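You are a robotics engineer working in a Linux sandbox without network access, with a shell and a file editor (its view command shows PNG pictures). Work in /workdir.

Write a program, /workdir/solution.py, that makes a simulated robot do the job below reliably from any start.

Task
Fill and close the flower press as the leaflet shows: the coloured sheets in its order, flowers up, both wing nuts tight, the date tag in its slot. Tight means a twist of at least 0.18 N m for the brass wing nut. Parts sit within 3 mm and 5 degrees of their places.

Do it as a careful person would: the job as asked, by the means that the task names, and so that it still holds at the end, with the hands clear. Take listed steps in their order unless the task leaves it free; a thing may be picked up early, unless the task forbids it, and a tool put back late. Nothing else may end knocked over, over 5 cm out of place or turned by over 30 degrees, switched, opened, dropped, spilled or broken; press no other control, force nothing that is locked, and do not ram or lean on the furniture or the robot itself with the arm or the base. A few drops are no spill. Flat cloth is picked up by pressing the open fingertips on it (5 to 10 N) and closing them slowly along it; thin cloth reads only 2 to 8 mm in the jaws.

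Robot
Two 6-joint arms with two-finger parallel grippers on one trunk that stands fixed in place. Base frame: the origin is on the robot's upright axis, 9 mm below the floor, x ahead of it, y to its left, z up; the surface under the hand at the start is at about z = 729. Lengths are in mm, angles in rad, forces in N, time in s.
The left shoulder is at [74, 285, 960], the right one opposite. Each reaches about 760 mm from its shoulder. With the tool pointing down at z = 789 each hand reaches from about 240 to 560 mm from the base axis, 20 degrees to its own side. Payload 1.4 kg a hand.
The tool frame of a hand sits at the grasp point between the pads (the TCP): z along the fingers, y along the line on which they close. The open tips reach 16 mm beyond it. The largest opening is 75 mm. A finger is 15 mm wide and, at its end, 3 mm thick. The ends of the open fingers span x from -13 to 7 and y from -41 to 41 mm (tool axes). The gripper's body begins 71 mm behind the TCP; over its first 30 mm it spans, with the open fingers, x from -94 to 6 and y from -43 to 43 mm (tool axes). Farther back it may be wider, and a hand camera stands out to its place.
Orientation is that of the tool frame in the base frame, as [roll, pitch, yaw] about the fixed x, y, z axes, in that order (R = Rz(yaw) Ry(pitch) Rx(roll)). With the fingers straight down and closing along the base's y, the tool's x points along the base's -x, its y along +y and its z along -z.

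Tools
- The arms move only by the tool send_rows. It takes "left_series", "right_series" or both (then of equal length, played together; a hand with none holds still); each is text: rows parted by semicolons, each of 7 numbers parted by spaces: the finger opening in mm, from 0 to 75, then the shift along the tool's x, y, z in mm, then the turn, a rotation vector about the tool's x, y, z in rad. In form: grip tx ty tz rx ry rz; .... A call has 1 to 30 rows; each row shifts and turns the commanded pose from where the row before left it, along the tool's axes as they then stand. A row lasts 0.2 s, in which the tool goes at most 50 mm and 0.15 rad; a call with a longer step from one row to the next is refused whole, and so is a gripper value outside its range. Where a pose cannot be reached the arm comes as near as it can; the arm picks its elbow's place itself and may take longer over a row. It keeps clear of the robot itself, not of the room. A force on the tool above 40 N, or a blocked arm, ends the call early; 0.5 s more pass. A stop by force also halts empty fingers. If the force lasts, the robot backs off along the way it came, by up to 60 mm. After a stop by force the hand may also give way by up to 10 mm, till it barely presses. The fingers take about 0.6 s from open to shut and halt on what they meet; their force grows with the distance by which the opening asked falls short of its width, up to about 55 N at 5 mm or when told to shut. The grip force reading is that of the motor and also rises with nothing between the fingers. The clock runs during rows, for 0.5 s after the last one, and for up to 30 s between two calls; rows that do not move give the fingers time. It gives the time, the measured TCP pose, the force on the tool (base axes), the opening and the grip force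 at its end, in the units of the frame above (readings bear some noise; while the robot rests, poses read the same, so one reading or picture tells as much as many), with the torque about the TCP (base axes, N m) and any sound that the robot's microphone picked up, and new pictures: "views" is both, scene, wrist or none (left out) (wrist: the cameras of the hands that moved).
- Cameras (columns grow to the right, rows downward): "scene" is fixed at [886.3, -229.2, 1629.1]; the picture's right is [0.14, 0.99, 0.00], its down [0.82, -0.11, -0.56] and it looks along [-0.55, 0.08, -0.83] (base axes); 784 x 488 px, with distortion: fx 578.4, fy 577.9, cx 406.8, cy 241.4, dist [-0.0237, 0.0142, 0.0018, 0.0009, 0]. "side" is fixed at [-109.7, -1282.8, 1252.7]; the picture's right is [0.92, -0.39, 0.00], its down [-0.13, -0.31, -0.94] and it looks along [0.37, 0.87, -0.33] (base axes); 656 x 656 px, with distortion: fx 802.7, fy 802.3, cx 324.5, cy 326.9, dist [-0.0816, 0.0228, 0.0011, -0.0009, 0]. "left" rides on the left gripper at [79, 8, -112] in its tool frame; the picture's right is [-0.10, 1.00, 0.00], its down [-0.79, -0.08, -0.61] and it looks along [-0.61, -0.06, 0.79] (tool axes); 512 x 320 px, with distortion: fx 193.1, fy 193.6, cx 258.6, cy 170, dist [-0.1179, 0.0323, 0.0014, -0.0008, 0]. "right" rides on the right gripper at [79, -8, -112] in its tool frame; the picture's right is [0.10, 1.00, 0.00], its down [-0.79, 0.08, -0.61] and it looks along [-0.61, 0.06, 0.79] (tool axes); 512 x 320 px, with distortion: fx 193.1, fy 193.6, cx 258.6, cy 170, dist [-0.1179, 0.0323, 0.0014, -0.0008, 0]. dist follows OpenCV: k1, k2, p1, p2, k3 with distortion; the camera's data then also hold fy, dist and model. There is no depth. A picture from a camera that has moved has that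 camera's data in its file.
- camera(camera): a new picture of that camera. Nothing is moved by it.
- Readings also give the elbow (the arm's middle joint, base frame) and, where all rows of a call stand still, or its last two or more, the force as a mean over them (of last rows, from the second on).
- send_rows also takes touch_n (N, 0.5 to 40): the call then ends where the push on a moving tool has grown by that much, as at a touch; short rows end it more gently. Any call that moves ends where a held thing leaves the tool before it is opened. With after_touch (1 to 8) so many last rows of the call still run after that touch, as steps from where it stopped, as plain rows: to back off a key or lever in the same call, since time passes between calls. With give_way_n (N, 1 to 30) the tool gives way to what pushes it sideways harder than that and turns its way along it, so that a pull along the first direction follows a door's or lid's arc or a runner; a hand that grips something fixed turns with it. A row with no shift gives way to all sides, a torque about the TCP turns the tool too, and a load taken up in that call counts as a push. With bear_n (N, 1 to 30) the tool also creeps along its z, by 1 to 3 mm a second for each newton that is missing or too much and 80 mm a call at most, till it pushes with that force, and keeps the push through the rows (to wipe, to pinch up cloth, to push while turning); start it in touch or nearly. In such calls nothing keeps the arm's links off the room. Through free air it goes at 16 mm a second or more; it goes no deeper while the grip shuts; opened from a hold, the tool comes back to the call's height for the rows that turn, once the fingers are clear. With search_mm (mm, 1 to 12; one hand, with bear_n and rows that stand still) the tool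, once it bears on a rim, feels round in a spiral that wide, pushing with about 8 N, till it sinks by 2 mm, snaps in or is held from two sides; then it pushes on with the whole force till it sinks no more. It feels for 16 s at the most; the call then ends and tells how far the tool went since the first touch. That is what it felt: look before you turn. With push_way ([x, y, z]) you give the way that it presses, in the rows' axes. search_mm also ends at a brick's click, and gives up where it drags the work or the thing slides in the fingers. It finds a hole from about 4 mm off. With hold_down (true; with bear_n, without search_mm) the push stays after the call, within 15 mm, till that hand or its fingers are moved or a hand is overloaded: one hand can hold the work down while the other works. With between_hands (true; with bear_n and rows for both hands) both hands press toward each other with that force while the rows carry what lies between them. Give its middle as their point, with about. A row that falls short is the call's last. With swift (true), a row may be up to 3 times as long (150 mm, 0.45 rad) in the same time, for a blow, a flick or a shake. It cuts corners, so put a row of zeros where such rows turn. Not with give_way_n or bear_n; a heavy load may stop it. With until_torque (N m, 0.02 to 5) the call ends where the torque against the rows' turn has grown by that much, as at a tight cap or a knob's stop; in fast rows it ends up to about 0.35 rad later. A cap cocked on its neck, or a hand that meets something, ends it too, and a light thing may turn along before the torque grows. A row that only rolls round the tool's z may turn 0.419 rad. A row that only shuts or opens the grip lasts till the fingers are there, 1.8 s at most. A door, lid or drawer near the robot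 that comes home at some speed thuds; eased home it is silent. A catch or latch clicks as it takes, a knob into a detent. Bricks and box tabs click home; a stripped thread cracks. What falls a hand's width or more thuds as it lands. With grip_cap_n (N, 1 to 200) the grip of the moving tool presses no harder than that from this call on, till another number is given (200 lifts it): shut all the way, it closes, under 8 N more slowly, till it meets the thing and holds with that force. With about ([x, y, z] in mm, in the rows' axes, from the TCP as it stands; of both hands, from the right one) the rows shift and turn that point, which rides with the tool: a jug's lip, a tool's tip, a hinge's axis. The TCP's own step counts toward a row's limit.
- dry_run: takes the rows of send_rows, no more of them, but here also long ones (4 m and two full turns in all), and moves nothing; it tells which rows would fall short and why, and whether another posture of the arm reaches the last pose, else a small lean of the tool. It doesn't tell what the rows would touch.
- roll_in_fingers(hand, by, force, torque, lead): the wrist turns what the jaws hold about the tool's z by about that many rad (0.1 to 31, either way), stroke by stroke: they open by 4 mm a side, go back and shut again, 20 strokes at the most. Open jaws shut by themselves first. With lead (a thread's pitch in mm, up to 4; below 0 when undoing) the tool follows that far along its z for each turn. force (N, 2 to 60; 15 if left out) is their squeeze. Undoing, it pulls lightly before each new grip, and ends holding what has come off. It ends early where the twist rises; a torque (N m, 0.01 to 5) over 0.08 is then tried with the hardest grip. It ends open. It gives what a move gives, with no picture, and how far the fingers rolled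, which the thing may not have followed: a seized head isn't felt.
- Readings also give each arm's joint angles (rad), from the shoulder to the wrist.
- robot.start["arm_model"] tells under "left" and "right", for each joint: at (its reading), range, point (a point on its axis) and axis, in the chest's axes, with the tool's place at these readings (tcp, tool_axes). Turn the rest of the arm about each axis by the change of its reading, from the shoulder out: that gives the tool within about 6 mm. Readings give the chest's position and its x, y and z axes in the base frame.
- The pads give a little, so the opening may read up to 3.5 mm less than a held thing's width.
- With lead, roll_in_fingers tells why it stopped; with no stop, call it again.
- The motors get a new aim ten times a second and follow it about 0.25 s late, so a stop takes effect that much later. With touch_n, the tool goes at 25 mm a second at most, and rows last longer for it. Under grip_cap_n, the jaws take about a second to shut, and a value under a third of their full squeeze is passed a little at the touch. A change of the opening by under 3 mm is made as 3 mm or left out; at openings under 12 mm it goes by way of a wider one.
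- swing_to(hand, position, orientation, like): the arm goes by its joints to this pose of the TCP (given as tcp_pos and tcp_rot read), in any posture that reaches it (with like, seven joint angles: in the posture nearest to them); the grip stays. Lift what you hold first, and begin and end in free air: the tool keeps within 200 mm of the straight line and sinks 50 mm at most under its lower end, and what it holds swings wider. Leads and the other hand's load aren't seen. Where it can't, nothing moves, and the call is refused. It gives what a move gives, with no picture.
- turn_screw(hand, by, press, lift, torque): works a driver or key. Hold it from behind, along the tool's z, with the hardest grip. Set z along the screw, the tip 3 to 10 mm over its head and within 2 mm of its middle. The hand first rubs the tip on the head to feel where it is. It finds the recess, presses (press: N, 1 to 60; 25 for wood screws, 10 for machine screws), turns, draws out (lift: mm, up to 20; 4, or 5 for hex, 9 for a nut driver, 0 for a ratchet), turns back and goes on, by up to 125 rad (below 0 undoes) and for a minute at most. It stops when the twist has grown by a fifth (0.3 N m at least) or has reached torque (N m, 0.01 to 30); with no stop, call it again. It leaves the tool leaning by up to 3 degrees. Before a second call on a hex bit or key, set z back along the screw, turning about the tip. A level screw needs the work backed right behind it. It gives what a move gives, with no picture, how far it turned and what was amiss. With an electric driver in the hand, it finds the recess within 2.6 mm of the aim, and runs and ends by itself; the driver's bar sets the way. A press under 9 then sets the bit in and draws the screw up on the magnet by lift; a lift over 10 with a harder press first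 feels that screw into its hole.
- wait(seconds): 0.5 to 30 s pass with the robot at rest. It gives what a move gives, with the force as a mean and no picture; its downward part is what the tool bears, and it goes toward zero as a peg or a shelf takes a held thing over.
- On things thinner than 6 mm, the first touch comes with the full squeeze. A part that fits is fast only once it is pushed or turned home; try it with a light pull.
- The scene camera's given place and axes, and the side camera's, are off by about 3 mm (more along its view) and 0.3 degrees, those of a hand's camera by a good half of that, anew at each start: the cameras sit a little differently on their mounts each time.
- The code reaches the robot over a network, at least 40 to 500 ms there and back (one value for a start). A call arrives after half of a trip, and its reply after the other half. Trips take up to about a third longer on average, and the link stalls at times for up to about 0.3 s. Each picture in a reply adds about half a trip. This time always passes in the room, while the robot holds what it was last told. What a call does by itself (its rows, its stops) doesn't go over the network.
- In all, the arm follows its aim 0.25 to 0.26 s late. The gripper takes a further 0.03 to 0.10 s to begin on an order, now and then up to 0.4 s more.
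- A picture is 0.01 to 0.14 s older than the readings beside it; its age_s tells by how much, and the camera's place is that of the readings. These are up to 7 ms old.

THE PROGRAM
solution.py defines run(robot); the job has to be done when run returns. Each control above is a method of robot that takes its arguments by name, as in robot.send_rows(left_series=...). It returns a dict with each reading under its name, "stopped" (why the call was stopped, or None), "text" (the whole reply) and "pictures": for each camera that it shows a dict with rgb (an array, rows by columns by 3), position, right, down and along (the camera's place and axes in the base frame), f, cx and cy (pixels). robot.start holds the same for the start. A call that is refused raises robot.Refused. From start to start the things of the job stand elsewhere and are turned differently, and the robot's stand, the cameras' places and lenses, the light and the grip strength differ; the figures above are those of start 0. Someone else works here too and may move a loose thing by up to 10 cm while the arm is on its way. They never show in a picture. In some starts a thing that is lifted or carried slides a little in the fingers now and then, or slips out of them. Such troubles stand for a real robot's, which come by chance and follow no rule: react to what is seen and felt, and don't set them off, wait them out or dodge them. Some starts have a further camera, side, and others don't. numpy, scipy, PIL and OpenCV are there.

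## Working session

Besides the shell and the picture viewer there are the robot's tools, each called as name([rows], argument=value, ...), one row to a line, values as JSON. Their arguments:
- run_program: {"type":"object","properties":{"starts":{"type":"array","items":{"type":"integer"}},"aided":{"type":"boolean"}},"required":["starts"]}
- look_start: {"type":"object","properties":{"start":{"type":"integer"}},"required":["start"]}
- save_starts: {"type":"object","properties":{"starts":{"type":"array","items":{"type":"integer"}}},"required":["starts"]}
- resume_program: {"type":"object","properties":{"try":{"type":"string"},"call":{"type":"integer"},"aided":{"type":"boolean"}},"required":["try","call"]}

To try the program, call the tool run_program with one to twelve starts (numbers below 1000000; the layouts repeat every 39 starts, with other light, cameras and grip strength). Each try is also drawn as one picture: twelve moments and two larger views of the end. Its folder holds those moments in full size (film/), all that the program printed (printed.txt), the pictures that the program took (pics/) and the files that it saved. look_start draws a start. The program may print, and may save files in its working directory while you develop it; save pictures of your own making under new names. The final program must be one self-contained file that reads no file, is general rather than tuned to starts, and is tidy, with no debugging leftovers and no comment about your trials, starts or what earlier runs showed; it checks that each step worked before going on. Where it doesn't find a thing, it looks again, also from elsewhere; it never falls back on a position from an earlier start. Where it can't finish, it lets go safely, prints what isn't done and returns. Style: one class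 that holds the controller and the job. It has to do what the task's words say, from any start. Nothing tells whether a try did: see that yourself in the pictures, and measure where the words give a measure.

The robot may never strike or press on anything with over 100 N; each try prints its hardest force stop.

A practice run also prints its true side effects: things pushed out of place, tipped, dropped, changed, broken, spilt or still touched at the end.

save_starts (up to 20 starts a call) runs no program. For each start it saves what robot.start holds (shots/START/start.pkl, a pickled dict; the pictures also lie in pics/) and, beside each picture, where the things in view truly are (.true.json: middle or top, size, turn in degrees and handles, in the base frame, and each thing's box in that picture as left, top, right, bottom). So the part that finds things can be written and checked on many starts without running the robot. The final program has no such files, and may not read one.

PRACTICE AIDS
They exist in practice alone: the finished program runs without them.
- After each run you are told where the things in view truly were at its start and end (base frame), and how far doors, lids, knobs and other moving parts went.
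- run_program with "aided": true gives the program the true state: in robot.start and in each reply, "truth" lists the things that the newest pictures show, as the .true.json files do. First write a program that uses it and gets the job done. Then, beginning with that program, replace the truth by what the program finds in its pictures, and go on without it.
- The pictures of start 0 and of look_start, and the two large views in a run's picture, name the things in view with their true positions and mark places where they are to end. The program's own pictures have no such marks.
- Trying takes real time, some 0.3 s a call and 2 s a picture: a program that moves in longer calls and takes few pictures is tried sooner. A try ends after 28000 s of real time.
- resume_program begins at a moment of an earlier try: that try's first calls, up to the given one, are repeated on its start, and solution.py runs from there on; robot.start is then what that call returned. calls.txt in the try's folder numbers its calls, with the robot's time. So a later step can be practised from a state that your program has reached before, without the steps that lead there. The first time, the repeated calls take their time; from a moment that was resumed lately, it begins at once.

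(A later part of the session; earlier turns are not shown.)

```bash
cd /workdir && cat src/a_geom.py src/c_kit.py
```

```text
"""Fills and closes the flower press.

All work is planned in the frame of the tray: its origin is under the middle of the press, on the
tray's top, with x away from the robot, y along the press and z up (mm). The arms' readings are too
rough for the fits, so each hand takes its true place from the edges that its camera sees.
"""
from contextlib import contextmanager, suppress
from functools import lru_cache
from itertools import chain, islice, permutations, product, takewhile
from types import SimpleNamespace

import cv2
import numpy as np
from scipy.ndimage import binary_fill_holes
from scipy.spatial.transform import Rotation

inv, norm, rad = np.linalg.inv, np.linalg.norm, np.radians
HANDS = ("left", "right")


# ---------------------------------------------------------------- rigid motions

def pose(shift=(0, 0, 0), turn=(0, 0, 0)):
    """A 4 x 4 pose from a shift and a turn (a matrix or a rotation vector)."""
    turn = np.asarray(turn, float)
    out = np.eye(4)
    out[:3, :3] = turn if turn.ndim == 2 else cv2.Rodrigues(turn)[0]
    out[:3, 3] = shift
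    return out


def flat(x, y, z, yaw=0.0):
    return pose((x, y, z), (0, 0, yaw))


def carry(frame, points):
    return np.asarray(points, float) @ frame[:3, :3].T + frame[:3, 3]


def unit(vector):
    return vector / norm(vector)


def turn_of(frame):
    return Rotation.from_matrix(frame[:3, :3]).as_rotvec()


def yaw_of(frame):
    return np.arctan2(frame[1, 0] - frame[0, 1], frame[0, 0] + frame[1, 1])


def tilt_of(frame):
    return np.arccos(np.clip(frame[2, 2], -1, 1))


def wrap(angle, period=2 * np.pi):
    return (angle + period / 2) % period - period / 2


def gap(goal, now):
    """The shift and the turn, both in the outer axes, that lead from one pose to another."""
    return np.r_[goal[:3, 3] - now[:3, 3], turn_of(goal[:3, :3] @ now[:3, :3].T)]


def nudge(frame, step):
    """A pose shifted, and turned about its own origin, in the outer axes."""
    step = np.r_[step, np.zeros(6 - len(step))]
    return pose(frame[:3, 3] + step[:3], cv2.Rodrigues(step[3:])[0] @ frame[:3, :3])


def raised(frame, height):
    return nudge(frame, (0, 0, height))


def at_height(frame, z):
    return raised(frame, z - frame[2, 3])


def hand_down(place, yaw, pitch=0.0, lean=0.0):
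    """A tool pose with the fingers down. At yaw 0 the camera is on the robot's side; pitch turns
    about the closing line and lowers the camera, lean lowers the finger on the tool's +y side."""
    return pose(place, Rotation.from_euler("ZXY", [yaw, -lean, np.pi - pitch]).as_matrix())


# ---------------------------------------------------------------- arm kinematics

def arm_linkage(model, chest):
    keep = [i for i, axis in enumerate(model["axis"]) if norm(axis) > 0.5]
    axes = np.array(model["axis"], float)[keep] @ chest[:3, :3].T
    tool = pose(model["tcp"], Rotation.from_matrix(np.transpose(model["tool_axes"])).as_matrix())
    return SimpleNamespace(
        keep=keep, axes=axes / norm(axes, axis=1)[:, None], tool=chest @ tool,
        points=carry(chest, np.array(model["point"])[keep]),
        at=np.array(model["at"])[keep], limits=np.array(model["range"])[keep])


def forward(linkage, joints):
    """The tool's pose and the arm's Jacobian at these joint angles."""
    frame, axes, points = np.eye(4), [], []
    for axis, point, angle in zip(linkage.axes, linkage.points, joints - linkage.at):
        axes.append(frame[:3, :3] @ axis)
        points.append(carry(frame, point))
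        turn = cv2.Rodrigues(axis * angle)[0]
        frame = frame @ pose(point - turn @ point, turn)
    frame = frame @ linkage.tool
    return frame, np.c_[np.cross(axes, frame[:3, 3] - points), axes].T


def joints_for(linkage, goal):
    """Joint angles of the elbow-up posture at a tool pose (base frame); out of reach, the arm is
    straight. The three middle axes are parallel and the last two meet in the wrist."""
    axes, points = linkage.axes, linkage.points
    spin = lambda k, angle: cv2.Rodrigues(axes[k] * angle)[0]
    angle = lambda k, a, b: np.arctan2(np.linalg.det([axes[k], a, b]), a @ b - (a @ axes[k]) * (b @ axes[k]))
    whole = goal @ inv(linkage.tool)
    wrist = points[5] + axes[5] * ((points[4] - points[5]) @ axes[5])
    out = carry(whole, wrist) - points[0]
    heading = angle(0, wrist - points[0], out)
    out, turn = spin(0, -heading) @ out + points[0], spin(0, -heading) @ whole[:3, :3]
    aside = np.arcsin(np.clip(axes[1] @ turn @ axes[5], -1, 1)) - np.arcsin(axes[1] @ axes[5])
    aside *= np.sign(np.linalg.det([axes[4], axes[5], axes[1]]))
    pitch = angle(1, spin(4, aside) @ axes[5], turn @ axes[5])
    roll = angle(5, axes[4], spin(4, -aside) @ spin(1, -pitch) @ turn @ axes[4])
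    links = np.array([points[2] - points[1], points[3] - points[2],
                      out - spin(1, pitch) @ (wrist - points[3]) - points[1]])
    upper, fore, span = links - np.outer(links @ axes[1], axes[1])
    bent = angle(1, upper, fore)
    cosine = (span @ span - upper @ upper - fore @ fore) / (2 * norm(upper) * norm(fore))
    elbow = np.sign(bent) * np.arccos(np.clip(cosine, -1, 1)) - bent
    shoulder = angle(1, upper + spin(1, elbow) @ fore, span)
    middle = np.array([shoulder, elbow, pitch - shoulder - elbow]) * np.sign(axes[1:4] @ axes[1])
    return wrap(linkage.at + np.r_[heading, middle, aside, roll])


# ---------------------------------------------------------------- shapes of the kit and the hand

RAIL_TOP, BASE_TOP, STUD_TOP, STUD_Y, TABLE = 10.0, 14.0, 74.3, 78.0, -9.0
TABLE_NEAR, TRAY_NEAR, TRAY_FAR = -210.0, -178.0, 201.0
RACK_X, RACK_Y, PEG_X = (-123.0, -33.0, 57.0, 147.0), 245.0, -113.0
THREAD_START, THREAD_PITCH, SLOT_DEPTH = 62.5, 1.0, 9.0
TAG_HOLDER = np.array([(PEG_X - 9, -24, 0), (PEG_X + 9, 24, 9.9)])
SIZES = {"spacer": (52, 180, 4), "sheet": (52, 180, 1.8), "top": (60, 200, 12), "base": (60, 200, BASE_TOP),
         "washer": (22, 22, 3), "nut": (13, 31, 15), "tag": (4, 34, 50)}
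PLATES = ("spacer", "sheet", "top")
SHEET_COLOURS = ("yellow", "green", "pink", "blue")
PLATE_COLOURS = ("wood",) + SHEET_COLOURS


def part_edges(kind, colour):
    z = SIZES[kind][2]
    if kind in ("spacer", "sheet"):
        end = np.array([(26, -90), (26, 90), (3.5, 90), (3.5, 74.5), (-3.5, 74.5), (-3.5, 90), (-26, 90)])
        return np.vstack([level_line(side * end, z + 0.6, colour, z) for side in (1, -1)])
    if kind == "top":
        holes = [level_line(circle(3.4, 10, 0, y)[::-1], z, colour, trim=0) for y in (STUD_Y, -STUD_Y)]
        return np.vstack(holes + [level_line(rectangle(-30, 30, -100, 100), z, colour, z, trim=7),
                                  level_line(rectangle(-2.3, 2.3, -17.3, 17.3)[::-1], z, colour)])
    if kind == "base":
        return np.vstack([level_line([(30 * s, -66 * s), (30 * s, 66 * s)], z, colour, z) for s in (1, -1)])
    return np.zeros((0, 13))


def part_pieces(kind):
    """A part as the corners of convex bodies."""
    turned = lambda *rings: np.array([(x, y, z) for radius, z in rings for x, y in circle(radius, 24)[1:]])
    upright = lambda shape, half: np.array([(x, y, z) for y, z in shape for x in (-half, half)])
    if kind == "nut":
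        wing = np.array([(6, 0.3), (12, 4.4), (15.2, 8.7), (15.1, 12.8), (13.4, 15), (10, 15), (6.9, 11.4), (4.8, 7.2)])
        return [turned((6.05, 0), (5.35, 7.9)), upright(wing, 1), upright(wing * (-1, 1), 1)]
    if kind == "washer":
        return [turned((10.9, 0), (10.9, 3))]
    if kind == "tag":
        return [upright([(side * y, z) for y, z in ((15.5, 0), (17, 4), (17, 42), (9, 50)) for side in (1, -1)], 2)]
    x, y, z = SIZES[kind]
    return [box_points((-x / 2, -y / 2, 0), (x / 2, y / 2, z), 500)]


def new_part(kind, colour, frame, state="loose"):
    """A part's origin is the middle of its underside. It is loose, held, placed or lost."""
    half, pieces = np.array(SIZES[kind]) * (0.5, 0.5, 0), part_pieces(kind)
    low, high = -half, half + (0, 0, SIZES[kind][2])
    skin = box_points(low, high, 5) if kind in PLATES else np.vstack(
        [piece * k + piece.mean(0) * (1 - k) for piece in pieces for k in (1, 0.5)])
    return SimpleNamespace(
        kind=kind, colour=colour, name=f"{colour} sheet" if kind == "sheet" else kind, pose=frame, state=state,
        edges=part_edges(kind, colour), pieces=pieces, skin=skin, low=low, high=high, relaid=False, mishaps=0)


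@contextmanager
def supposing(part, frame):
    """Gives a part another pose for a while, to plan from there."""
    before, part.pose = part.pose, frame
    try:
        yield
    finally:
        part.pose = before


def middle_of(part):
    return carry(part.pose, (part.low + part.high) / 2)


def corners_of(part, frame=None):
    return carry(part.pose if frame is None else frame, np.vstack(part.pieces))


def facing(part):
    """The way that points up when a part lies flat."""
    return part.pose[:3, 0] * np.copysign(1, part.pose[2, 0]) if part.kind == "tag" else part.pose[:3, 2]


def slope_of(part):
    return np.arccos(np.clip(facing(part)[2], -1, 1))


def ends_off(part, frame):
    """How far the two ends that must fit, over the studs or into the slot, are from a pose."""
    ends = np.outer((1, -1), (0, STUD_Y if part.kind in PLATES else 17 if part.kind == "tag" else 0, 0))
    return carry(part.pose, ends) - carry(frame, ends)


def tray_boxes():
    """The table, the tray and what is fixed to it, as the low and high corners of boxes."""
    boxes = [((TABLE_NEAR, -900, -60), (900, 900, TABLE)),
             ((TRAY_NEAR - 1.5, -360, -20), (TRAY_FAR + 1.5, 360, 0)), TAG_HOLDER]
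    halves = [((TRAY_NEAR, 348, 0), (TRAY_FAR, 360, 16)), ((-38.3, 70.5, 0), (38.3, 108.3, 8)),
              ((-118, 50, 0), (-108, 60, 9)), ((-3, STUD_Y - 3, 0), (3, STUD_Y + 3, STUD_TOP))]
    halves += [((near, y - 4, 0), (far, y + 4, RAIL_TOP))
               for near, far, y in ((57, 198, 50), (-160, 184, RACK_Y - 50), (-160, 184, RACK_Y + 50))]
    return np.sort(np.vstack([boxes, halves, np.multiply(halves, (1, -1, 1))]), axis=1)


def box_distance(points, low, high):
    """The distance of points from a box, below zero inside it."""
    beyond = np.maximum(low - points, points - high)
    return norm(np.maximum(beyond, 0), axis=-1) + np.minimum(beyond.max(-1), 0)


def tray_edges():
    """What is fixed to the tray: its rims, the rails, the cradle of the press, the tag's holder."""
    lines = [level_line(rectangle(-122, -104, -24, 24), 10, "pale", 10),
             level_line([(TRAY_NEAR, 340), (TRAY_NEAR, -340)], 0, "light", 9, step=5),
             level_line([(TRAY_FAR, -340), (TRAY_FAR, 340)], 0, "light", 9, step=5)]
    cradle = np.array([(31, 70.5), (38.3, 70.5), (38.3, 108.3), (-38.3, 108.3), (-38.3, 70.5), (-31, 70.5)])
    for side in (1, -1):
        lines.append(level_line(side * cradle, 8, "pale", 8))
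        lines.append(level_line(side * np.array([(-165, 348), (165, 348)]), 16, "pink", 16, step=6))
        lines.append(level_line(side * np.array([(165, 360), (-165, 360)]), 16, "pink", 16, step=6))
        for near, far, y in ((-160, 184, -RACK_Y), (57, 195, 0), (-160, 184, RACK_Y)):
            y += 50 * side
            lines.append(level_line(rectangle(near, far, y - 4, y + 4), RAIL_TOP, "pale", 10))
    return np.vstack(lines)


FINGER_Z = (15, 8, 0, -10, -20, -30, -40, -50)
FINGER_THICKNESS = (1.9, 3.4, 4.85, 6.45, 9.95, 14.2, 18.3, 22.3)
FINGER_BACK = (-4.2, -10.6, -17.4, -24, -32, -48, -63, -82)
FINGER_FRONT, FINGER_TIP = 8.2, 16.0


def finger_edges(opening):
    """The fingers' outline as their own camera sees it (tool frame)."""
    lines = []
    for side in (1, -1):
        outer = [(FINGER_FRONT, side * (opening / 2 + t), z) for z, t in zip(FINGER_Z, FINGER_THICKNESS)]
        inner = [(x, side * (opening / 2 + 0.14), z) for z, x in zip(FINGER_Z[:4], FINGER_BACK)]
        lines.append(edge_line(outer, "dark", face=(-side, 0, 0), step=2, trim=0))
        if opening > 20:
            lines.append(edge_line(inner, "dark", face=(0, -1, 0), step=4, trim=0))
    return np.vstack(lines)


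def finger_points(opening, side):
    """Corners of one finger (tool frame)."""
    rows = zip((FINGER_TIP,) + FINGER_Z[1:] + (-66,), FINGER_THICKNESS + (23,), FINGER_BACK + (-94,))
    return np.array([(x, side * (opening / 2 + y), z) for z, thickness, back in rows
                     for x in (7.2, back) for y in (0, thickness)])


def box_points(low, high, step):
    axes = [np.linspace(a, b, int(np.ceil((b - a) / step)) + 1) for a, b in zip(low, high)]
    return np.stack(np.meshgrid(*axes, indexing="ij"), -1).reshape(-1, 3)


@lru_cache
def hand_points(opening):
    """Points all over a hand (tool frame), and the room that each of them should have."""
    points = [box_points((-94, -46, -101), (8, 46, -71), 6), box_points((-80, -38, -240), (-5, 38, -101), 20),
              box_points((0, -12, -132), (74, 12, -112), 8), box_points((70, -22, -138), (102, 22, -104), 6)]
    for z in np.r_[FINGER_TIP:0:-2, 0:-66:-5]:
        thickness, back = (np.interp(-z, np.negative(FINGER_Z + (-56,)), sizes)
                           for sizes in (FINGER_THICKNESS + (23,), FINGER_BACK + (-94,)))
        finger = box_points((back, opening / 2, z), (7, opening / 2 + thickness, z), 2.5 if z > 0 else 5)
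        points += [finger, finger * (1, -1, 1)]
    points = np.vstack(points)
    return points, 0.3 + 0.05 * (FINGER_TIP - points[:, 2]).clip(0, 130)


def grip_pose(point, yaw, pitch, lean, under):
    """The tool pose whose pads are centred on a point, with their lowest corner so far under it."""
    pad = np.array([(7, -14), (7, FINGER_TIP), (-3.5, FINGER_TIP), (-17.4, 0)])
    heights = -pad @ (np.sin(pitch), np.cos(pitch))
    first = heights.argmin()
    ends = [[np.interp(heights[first] + under, heights[first::way] + 1e-6 * np.arange(len(pad[first::way])), c)
             for c in pad[first::way].T] for way in (1, -1)]
    x, z = np.mean(ends, 0)
    return hand_down(point, yaw, pitch, lean) @ pose((-x, 0, -z))


def hull_of(view, points):
    return cv2.convexHull(np.clip(project(view, points), -2000, 2000).round().astype(np.int32))


def blank(view, points, margin=3):
    """Marks what a convex body covers as not to be looked at."""
    hull = hull_of(view, points)
    cv2.fillConvexPoly(view.free, hull, 0)
    if margin:
        cv2.polylines(view.free, [hull], True, 0, 2 * margin)


def blank_hand(view, tool, opening, margin=3):
    for side in (1, -1):
        corners = carry(tool, finger_points(opening, side))
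        for first in range(0, len(corners) - 4, 4):
            blank(view, corners[first:first + 8], margin)
    blank(view, carry(tool, box_points((-94, -62, -105), (8, 62, -66), 40)), margin)


def bare_tray():
    points = box_points((-170, -340, 0), (195, 340, 0), 7)
    x, y = points[:, 0], abs(points[:, 1])
    return points[((y > 115) & (y < 148)) | ((x < -48) & (y < 148)) | (x < -160) | (x > 185)]


def balance(view, points=bare_tray(), grey=None):
    """Scales the colours so that the bare tray, where it is seen most steeply, is of the standard
    grey. Returns the colour that it had; the given one stands in if too little tray is in view."""
    pixels = project(view, points[np.argsort(norm(points - view.pose[:3, 3], axis=1))])
    colours = sample(view.smooth, pixels)[sample(view.free, pixels) > 0.99]
    if len(colours) > (25 if grey is None else 250):
        grey = np.median(colours[:max(250, len(colours) // 2)], 0)
    elif grey is None:
        grey = np.median(view.smooth, (0, 1))
    view.smooth = view.smooth * (GREY / np.maximum(grey, 3)).astype(np.float32)
    return grey


def likeness(rgb, colour, least=0.55):
    """How much each pixel is of a colour's hue and at least about as vivid, from 0 to 1."""
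    tint = lambda colours: (colours + 1) / (colours.sum(-1, keepdims=True) + 3) - 1 / 3
    seen, wanted = tint(rgb), tint(np.float32(COLOURS[colour]) * GREY)
    vivid = np.maximum(seen @ wanted / (wanted @ wanted), 0)
    allowed = 0.013 + (0.15 if colour == "red" else 0.06) * vivid * norm(wanted)
    off = norm(seen - vivid[..., None] * wanted, axis=-1) / allowed
    return np.exp(-0.5 * off ** 2) * np.clip(4 * (vivid - least), 0, 1)


def brassiness(rgb):
    """Likeness to brass without the halo that it has on a dark ground, and with holes and glints."""
    yellow = rgb @ np.float32((0.45, 0.55, -1))
    rim = np.clip(0.55 * cv2.dilate(yellow, np.ones((5, 5))), 5, 18)
    brass = cv2.dilate(likeness(rgb, "brass"), np.ones((3, 3))) * np.clip((yellow - rim) / 4 + 0.5, 0, 1)
    closed = cv2.morphologyEx(brass, cv2.MORPH_CLOSE, np.ones((11, 11)))
    return np.maximum(brass, closed * binary_fill_holes(brass > 0.3))


def plan_of(view, low, high, z, step):
    """The picture as seen from straight above, on the level z: colours, what is in view, places."""
    x, y = np.meshgrid(np.arange(low[0], high[0], step), np.arange(low[1], high[1], step), indexing="ij")
    places = np.stack([x, y, np.full(x.shape, z)], -1)
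    pixels = project(view, places)
    return sample(view.smooth, pixels), sample(view.free, pixels) > 0.99, places


def rack_places():
    """Where the kit's flat parts are laid out: (kind, pose)."""
    places = [(kind, x, y) for x in RACK_X for kind, y in (("spacer", RACK_Y), ("sheet", -RACK_Y))]
    return [(kind, flat(x, y, RAIL_TOP)) for kind, x, y in places + [("spacer", 85, 0), ("top", 167, 0)]]


def colour_on(view, frame, z):
    """How much a plate at this pose looks like wood and like each of the sheets."""
    pixels = project(view, carry(frame, box_points((-20, -70, z), (20, 70, z), 5)))
    colours, free = sample(view.smooth, pixels), sample(view.free, pixels)
    return np.array([(likeness(colours, name) * free).mean() for name in PLATE_COLOURS])


def name_plates(views):
    """The plates on the racks, with each sheet's colour as the views show it."""
    sheets = [frame for kind, frame in rack_places() if kind == "sheet"]
    votes = np.array([sum(colour_on(view, frame, 3)[1:] for view in views) for frame in sheets])
    order = max(permutations(range(4)), key=lambda order: votes[range(4), order].sum())
    return [new_part("sheet", SHEET_COLOURS[k], frame) for k, frame in zip(order, sheets)] + [
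        new_part(kind, "wood", frame) for kind, frame in rack_places() if kind != "sheet"]


def find_tray(picture, level):
    """The tray's pose in the base frame from one fixed camera, and how many edges bear it out."""
    view, step = view_of(picture), 5.0
    colours, free, places = plan_of(view, (-100, -750), (950, 700), level + RAIL_TOP, step)
    middle = free & (abs(places[..., 0] - 450) < 250) & (abs(places[..., 1]) < 400)
    if middle.sum() < 100:
        return None, 0
    grey = np.median(colours[middle] / (colours[middle].mean(1, keepdims=True) + 1), 0)
    colours = colours * (GREY / grey / np.median(colours[middle])).astype(np.float32)
    tint = norm(colours - colours.mean(2, keepdims=True), axis=2) + 0.3 * colours.mean(2)
    blur = lambda image: cv2.GaussianBlur(image.astype(np.float32), (0, 0), 5)
    tint = np.clip(tint - blur(tint * free) / (blur(free) + 1e-3), -8, 8) * free
    plates = rack_places() + [("base", flat(0, 0, 0))]
    guesses = []
    for yaw in rad(np.arange(-30, 31, 2)):
        pattern = np.zeros((121, 161), np.float32)
        for kind, frame in plates:
            corners = np.array(SIZES[kind]) / 2 * [(1, 1, 0), (1, -1, 0), (-1, -1, 0), (-1, 1, 0)]
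            corners = carry(flat(0, 0, 0, yaw) @ frame, corners)[:, 1::-1] / step + (80, 60)
            cv2.fillConvexPoly(pattern, corners.round().astype(np.int32), 1)
        score = cv2.matchTemplate(tint.astype(np.float32), pattern - blur(pattern), cv2.TM_CCORR)
        row, column = np.unravel_index(score.argmax(), score.shape)
        guesses.append((score.max(), flat(*places[row + 60, column + 80, :2], level, yaw)))
    tray = max(guesses, key=lambda guess: guess[0])[1]
    view.pose = inv(tray) @ view.pose
    balance(view)
    edges = [carry_edges(frame, part_edges(kind, PLATE_COLOURS[colour_on(view, frame, 3).argmax()]))
             for kind, frame in plates]
    fit = fit_edges([(view, np.vstack(edges + [tray_edges()]))], np.zeros(3),
                    (15, 15, 15, 1e-4, 1e-4, 0.05), (6, 6, 4, 2.5, 2, 2))
    return tray @ fit.motion, fit.found * (fit.share > 0.4)
```

```bash
cd /workdir && cat src/d_ctrl.py
```

```text
# ---------------------------------------------------------------- the controller and the job

TABLE_HEIGHT = 730.0
SAFE_Z = 118.0
# Where a loose part can be: on or beside the tray, or on the press.
WORK_AREAS = np.array([[(-225, -400, -20), (320, 400, 28)], [(-40, -110, 0), (40, 110, 90)]])
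# How far a part may be off where it lies flat, and where it stands in a slot.
SLIDING, IN_SLOT = (3, 3, 0.01, 1e-4, 1e-4, 0.1), (1, 1, 1.5, 0.02, 0.05, 0.01)
WING_TIPS, WINGS_HELD, WINGS_OPEN = (0, 0, 10.7), 29.5, 44.0
RIGHTS_ITSELF, TOPPLED = 0.76, 2.07  # A nut let go with more tilt than the first falls over to the second.
TWO_STEPS = 24  # The cost of a grasp that can't stand a part up at once.
TIGHT_READING = 0.35  # N m; the wrist's own friction makes up to 0.1 of it.
TUCKED = (-0.45, 1.2, 1.48, 1.57, 0.0)
# The beam that carries the arms (from the chest), an arm's foot (from its first joint), and the
# leaflet's leaning board behind the tray.
BEAM = np.array([(-300, -600, -165), (165, 600, -107)])
ARM_FOOT = np.array([(-90, -90, -70), (90, 90, -56)])
LEAFLET = pose((238, 0, TABLE), (0, 0.45, 0))
# Standard deviations of what a hand's true pose has beyond its reading: the joints' zeros, an offset
# of the tool, an offset of the whole arm, sag with reach, and a rest that changes as the arm moves.
ERROR_SPREAD = np.r_[0.02, 0.02, 0.03, 0.05, 0.05, 0.05, [2] * 3, [0.02] * 3, [6] * 3, [0.01] * 3,
                     [0.01] * 3, [0.9] * 3, [0.006] * 3]
GRIP_FORCE = {"sheet": 5, "spacer": 7, "top": 30, "washer": 20, "nut": 20, "tag": 40}
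LEEWAY = {"sheet": 0.85, "spacer": 0.85, "top": 0.7, "washer": 0.7, "nut": 0.55, "tag": 0.7}
LEAFLET_ORDER = ("spacer", "pink sheet", "spacer", "yellow sheet", "spacer", "blue sheet", "spacer",
                 "green sheet", "spacer", "top", "washer", "washer", "nut", "nut", "tag")
MISHAPS = RuntimeError, ValueError, cv2.error  # The last two come of a picture that no fit can use.


class FlowerPress:
    """A step that fails raises RuntimeError; it is then planned anew from what the cameras show.
    LookupError ends the job."""

    def __init__(self, robot):
        self.robot, self.reply = robot, robot.start
        self.random = np.random.default_rng(1)
        self.chest = pose(robot.start["chest position"], np.transpose(robot.start["chest axes"]))
        self.fixed_cameras = [name for name in robot.start["pictures"] if name not in HANDS]
        self.tray = flat(450, 0, TABLE_HEIGHT)  # Until the tray is found, this serves only to park the arms.
        self.fixed, self.boxes = tray_edges(), tray_boxes()
        self.parts, self.stack_top, self.todo = [], BASE_TOP, list(LEAFLET_ORDER)
        self.arms, self.knocks = [self.new_arm(name) for name in HANDS], 0

    def new_arm(self, name):
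        start = self.robot.start
        arm = SimpleNamespace(
            name=name, side=1 if name == "left" else -1, linkage=arm_linkage(start["arm_model"][name], self.chest),
            error=np.zeros(len(ERROR_SPREAD)), doubt=np.diag(ERROR_SPREAD ** 2), joints=None,
            lead=np.zeros(6), held=None, hold=None, width=0, origin=None, grey=None, parked=False, adrift=False)
        self.take_readings(arm)
        arm.aim, arm.grip = arm.read, min(arm.opening, 75.0)
        arm.told_mount = arm.mount = inv(arm.read) @ view_of(start["pictures"][name]).pose
        return arm

    # ------------------------------------------------------------ where a hand truly is

    def take_readings(self, arm):
        reading = lambda key: np.array(self.reply[f"{arm.name}_{key}"], float)
        arm.read = pose(reading("tcp_pos"), Rotation.from_euler("xyz", reading("tcp_rot")).as_matrix())
        arm.opening, arm.force, arm.torque = float(reading("opening")), reading("contact_force"), reading("torque")
        joints = reading("joint angles")[arm.linkage.keep]
        if arm.joints is not None:
            keep = np.ones(len(arm.error))
            keep[-6:] = np.exp(-np.sqrt(norm(joints - arm.joints) / 0.4))
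            arm.error = arm.error * keep
            arm.doubt = arm.doubt * np.outer(keep, keep) + np.diag((1 - keep ** 2) * ERROR_SPREAD ** 2)
        arm.joints = joints

    def error_map(self, arm, joints):
        """How each of the arm's error terms shifts and turns the tool (tray axes)."""
        tool, jacobian = forward(arm.linkage, joints)
        whole = np.eye(6)
        whole[:3, 3:] = np.cross(np.eye(3), tool[:3, 3] - self.tray[:3, 3]).T
        reach = norm((tool[:3, 3] - arm.linkage.points[0])[:2]) / 200 - 2
        terms = np.c_[jacobian, np.kron(np.eye(2), tool[:3, :3]), whole, jacobian[:, 1:4] * reach]
        return np.c_[np.kron(np.eye(2), self.tray[:3, :3].T) @ terms, np.eye(6)]

    def where(self, arm):
        return nudge(inv(self.tray) @ arm.read, self.error_map(arm, arm.joints) @ arm.error)

    def reading_for(self, arm, goal, rounds=3):
        """The reading (base frame) at which the tool truly is at the goal."""
        reading = self.tray @ goal
        for _ in range(rounds):
            reading = self.tray @ nudge(goal, -self.error_map(arm, joints_for(arm.linkage, reading)) @ arm.error)
        return reading

    def aim_for(self, arm, goal):
        return nudge(self.reading_for(arm, goal), arm.lead)

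    def shoulder(self, arm):
        return carry(inv(self.tray), arm.linkage.points[0])

    # ------------------------------------------------------------ where a hand can go

    def margin(self, arm, tool, opening=75):
        """How far (rad) the arm is from its limits at this pose; below zero if it can't get there."""
        def joint_margin(reading):
            joints, (low, high) = joints_for(arm.linkage, reading), arm.linkage.limits.T
            return min((joints - low).min(), (high - joints).min(), (joints[2] - 0.45) / 3)

        if joint_margin(self.tray @ tool) < -0.2:
            return -1.0
        reading = self.reading_for(arm, tool, 1)
        if self.body_room(arm, reading, opening) < 4 or self.body_room(arm, self.tray @ tool, opening) < 0:
            return -1.0
        return joint_margin(reading)

    def body_room(self, arm, tool, opening=75):
        """How far a hand (base frame) is from the robot's beam, its own arm's foot and the other arm."""
        if tool[0, 3] > BEAM[1, 0] + 220:
            return np.inf
        points = carry(tool, hand_points(round(opening))[0])
        points = points[points[:, 0] < max(BEAM[1, 0] + 60, points[:, 0].min() + 1)]
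        room = box_distance(carry(inv(self.chest), points), *BEAM)
        for other in self.arms:
            local = points - other.linkage.points[0]
            column = norm(local[:, :2], axis=1) - (64 if other is arm else 140)
            room = np.minimum.reduce([room, column, box_distance(local, *ARM_FOOT)])
        return room.min()

    def room(self, points, but=None, most=10):
        """The distance from each point to the nearest thing, as far as it matters."""
        room = np.minimum(np.minimum(-carry(inv(LEAFLET), points)[:, 0], 440 - points[:, 1]), most)
        low, high = points.min(0) - most, points.max(0) + most
        for box in self.boxes[(self.boxes[:, 0] < high).all(1) & (self.boxes[:, 1] > low).all(1)]:
            near = points[:, 2] < box[1, 2] + most
            room[near] = np.minimum(room[near], box_distance(points[near], *box))
        for part in self.parts:
            if part is not but and part.state in ("loose", "placed"):
                middle, half = middle_of(part), abs(part.pose[:3, :3]) @ (part.high - part.low) / 2
                if (middle - half < high).all() and (middle + half > low).all():
                    near = points[:, 2] < middle[2] + half[2] + most
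                    local = carry(inv(part.pose), points[near])
                    room[near] = np.minimum(room[near], box_distance(local, part.low, part.high))
        return room

    def clear(self, tool, opening, but=None):
        points, wanted = hand_points(round(opening))
        points = carry(tool, points)
        tips = points[wanted < 1]
        beside = np.vstack([tips + (x, y, 0) for x, y in product((-1.2, 1.2), repeat=2)])
        return self.room(beside, but).min() > 0.2 and (self.room(points, but) > wanted).all()

    def way_out(self, arm, tool, opening):
        """Stations from this pose up to where the hand is over everything, or None. The way bends
        toward the shoulder where reach is short, and away from it under the robot's beam."""
        tag_is_up = any(part.state == "held" or part.pose[2, 3] > 30 for part in self.parts if part.kind == "tag")
        level = SAFE_Z + 30 * tag_is_up
        inward = unit(self.shoulder(arm)[:2] - tool[:2, 3])
        if carry(self.tray, tool[:3, 3])[0] < BEAM[1, 0] + 190:
            bends = [(x, 0) for x in (0, 20, 40, 60, 90, 120)]
        else:
            bends = [d * inward for d in (0, 15, 30, 50)]
        lifted = at_height(tool, max(tool[2, 3], min(tool[2, 3] + 20, 65)))
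        for bend in bends:
            top = at_height(nudge(tool, bend), max(level, tool[2, 3]))
            stations = [nudge(lifted, np.multiply(bend, 0.1)), at_height(top, max(lifted[2, 3], 65)), top]
            between = at_height(top, (stations[1][2, 3] + top[2, 3]) / 2)
            if all(self.margin(arm, station, opening) > 0.01 for station in (top, between, stations[1])):
                return stations
        return None

    # ------------------------------------------------------------ motion

    def send(self, arm, aims, grip=None, **options):
        """Plays a row for each aim (base frame). Returns why it stopped, or None."""
        todo = list(zip(aims, np.broadcast_to(np.clip(arm.grip if grip is None else grip, 0, 75), len(aims))))
        while todo:
            rows = []
            while todo and len(rows) < 30:
                aim, *beyond = self.line(arm.aim, todo[0][0], 245, 0.74)
                step, arm.aim, arm.grip = inv(arm.aim) @ aim, aim, float(todo[0][1])
                rows.append(" ".join(f"{v:.5f}" for v in (arm.grip, *step[:3, 3], *turn_of(step))))
                todo = todo if beyond else todo[1:]
            self.reply = self.robot.send_rows(**{f"{arm.name}_series": "; ".join(rows)}, **options)
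            self.take_readings(arm)
            stopped = self.reply["stopped"]
            if stopped:
                arm.aim, arm.lead, arm.adrift = arm.read, np.zeros(6), True
                if arm.held and "left the tool" in stopped:
                    self.part_with(arm)
                    self.set_grip(arm, min(arm.width + 6, 75))  # Or else the fingers may shut on a stud.
                if not options and ("force" in stopped or "blocked" in stopped):
                    self.knocks += 1
                    if self.knocks > 3:
                        raise LookupError("something unseen keeps stopping the arms")
                return stopped
            if "out of reach" in self.reply["text"]:
                arm.aim, arm.adrift = nudge(arm.read, arm.lead), True
        return None

    def part_with(self, arm):
        part, arm.held = arm.held, None
        part.pose, part.state = self.where(arm) @ arm.hold, "lost"

    def go(self, arm, aims, grip=None, **options):
        stopped = self.send(arm, aims, grip, **options)
        if stopped:
            raise RuntimeError(f"the {arm.name} arm didn't finish a move ({stopped})")

    @staticmethod
    def line(start, end, speed, turn_speed=0.6):
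        step = gap(end, start)
        count = int(max(norm(step[:3]) / speed, norm(step[3:]) / turn_speed) / 0.2) + 1
        return [nudge(start, step * (k + 1) / count) for k in range(count)]

    def sweep(self, arm, start, end, speed, berth):
        """Aims between two readings, along which the joints turn evenly; the tool doesn't dip and
        keeps off the robot by the berth."""
        ends = [joints_for(arm.linkage, reading) for reading in (start, end)]
        way = [forward(arm.linkage, joints)[0] for joints in np.linspace(*ends, 9)]
        longest = max(max(norm(s[:3]) / speed, norm(s[3:]) / 0.7) for s in map(gap, way[1:], way))
        way = [forward(arm.linkage, joints)[0] for joints in np.linspace(*ends, int(40 * longest) + 2)[1:-1]]
        way = [at_height(aim, max(aim[2, 3], min(start[2, 3], end[2, 3]))) for aim in way]
        outward = lambda aim: (nudge(aim, (x, 0)) for x in range(0, 400, 10))
        return [next(out for out in outward(aim) if self.body_room(arm, out) > berth) for aim in way] + [end]

    def cruise(self, arm, aims, grip=None):
        """Moves to a pose in free air. Since a stop or a row out of reach, the robot's aim is known
        only roughly, which would spoil a long move; a swing to where the hand is sets it exactly."""
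        self.go(arm, aims, grip)
        if arm.adrift and "out of reach" not in self.reply["text"] and self.margin(arm, self.where(arm)) > 0:
            position, orientation, joints = (list(map(float, self.reply[f"{arm.name}_{key}"]))
                                             for key in ("tcp_pos", "tcp_rot", "joint angles"))
            with suppress(self.robot.Refused):
                self.reply = self.robot.swing_to(hand=arm.name, position=position, orientation=orientation, like=joints)
                arm.aim, arm.lead, arm.adrift = arm.read, np.zeros(6), False
                self.take_readings(arm)

    def cross(self, arm, end, speed, grip=None):
        """Sweeps to an aim, with a wider berth each time that the arm falls short; a plate is first
        carried straight and level. Returns whether the arm got there."""
        level = arm.held and arm.held.kind in PLATES and norm(gap(end, arm.aim)[3:]) < 1
        for berth in (10, 30, 60):
            aims = self.line(arm.aim, end, speed) if level else self.sweep(arm, arm.aim, end, speed, berth)
            self.cruise(arm, aims, grip)
            short, level = gap(end, arm.aim), False
            if norm(short[:3]) < 25 and norm(short[3:]) < 0.2:
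                return True
        return False

    def rise(self, arm):
        now, aims = self.where(arm), [arm.aim]
        stations = self.way_out(arm, now, arm.opening) or [at_height(now, max(now[2, 3], SAFE_Z))]
        for station, speed in zip(stations, (70, 150, 150)):
            if norm(gap(station, now)) > 3:
                aims += self.line(aims[-1], self.aim_for(arm, station), speed)
        if len(aims) > 1 or arm.adrift:
            self.cruise(arm, aims[1:] or aims)

    def landing(self, arm, goal):
        """Aims that come down on the goal with every joint turning the same way each time, so that
        friction and play leave the hand behind its aim by nearly the same amount: its lead."""
        aim = self.aim_for(arm, goal)
        joints, higher = (joints_for(arm.linkage, raised(aim, z)) for z in (0, 10))
        jacobian = forward(arm.linkage, joints)[1]
        above = (0, 0, 10, 0, 0, 0) + jacobian[:, 1] * np.clip(joints[1] - higher[1] - 0.024, -0.035, 0)
        aside = nudge(aim, above + jacobian @ (0.016, 0, 0, 0, 0.02, 0.03))
        return [aside, aside] + [nudge(aim, k * above) for k in (0.85, 0.55, 0.3, 0.12, 0, 0, 0)]

    def arrive(self, arm, aims, gain):
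        self.go(arm, aims)
        view = self.look(arm)
        arm.lead += gain * (gap(arm.aim, arm.read) - arm.lead)
        return view

    def land(self, arm, goal):
        """Comes down on a goal nearby and looks."""
        aims = self.landing(arm, goal)
        return self.arrive(arm, self.line(arm.aim, aims[0], 80)[:-1] + aims, 0.5)

    def travel(self, arm, goal, grip=None):
        """Goes up, over everything on the tray and down to the goal, and looks."""
        for other in self.arms:
            if other is not arm:
                self.park(other)
        arm.parked = False
        self.rise(arm)
        speed, opening = 150 if arm.held else 220, arm.opening if grip is None else grip
        stations = self.way_out(arm, goal, opening) or [at_height(goal, max(goal[2, 3], SAFE_Z))] * 3
        if not self.cross(arm, self.aim_for(arm, stations[2]), speed, grip):
            raise RuntimeError(f"the {arm.name} arm finds no way past the robot")
        top, middle, down = self.aim_for(arm, stations[2]), self.aim_for(arm, stations[1]), self.landing(arm, goal)
        aims = self.line(arm.aim, top, 130) + self.line(top, middle, 130) + self.line(middle, down[0], 130)
        return self.arrive(arm, aims + down[1:], 1.0)

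    def shift(self, arm, step, speed=25, **options):
        """Moves the aim by a step in the tray's axes."""
        now = self.where(arm)
        end = nudge(arm.aim, gap(self.reading_for(arm, nudge(now, step)), self.reading_for(arm, now)))
        self.go(arm, self.line(arm.aim, end, speed) + [end] * 3, **options)

    def set_grip(self, arm, opening, force=200):
        """Opens or shuts the fingers and waits till they rest."""
        self.go(arm, [arm.aim] * (1 if opening else 3), opening, grip_cap_n=force)
        for _ in range(6):
            before, squeeze = arm.opening, self.reply[f"{arm.name}_grasp_force"]
            if abs(before - opening) < 2 or (not opening and squeeze > min(0.8 * force, 30)):
                break
            self.go(arm, [arm.aim] * 2)
            if abs(arm.opening - before) < 0.4:
                break

    def park(self, arm):
        """Draws the arm up over its shoulder, where it is clear of the table and of the other arm."""
        if not arm.parked:
            self.rise(arm)
            x, y, _ = carry(self.tray, (TRAY_NEAR, 330 * arm.side, 0)) - arm.linkage.points[0]
            for heading in (arm.joints[0], np.arctan2(y, x) * arm.linkage.axes[0, 2]):
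                arm.parked = self.cross(arm, forward(arm.linkage, np.r_[heading, TUCKED])[0], 235)
```

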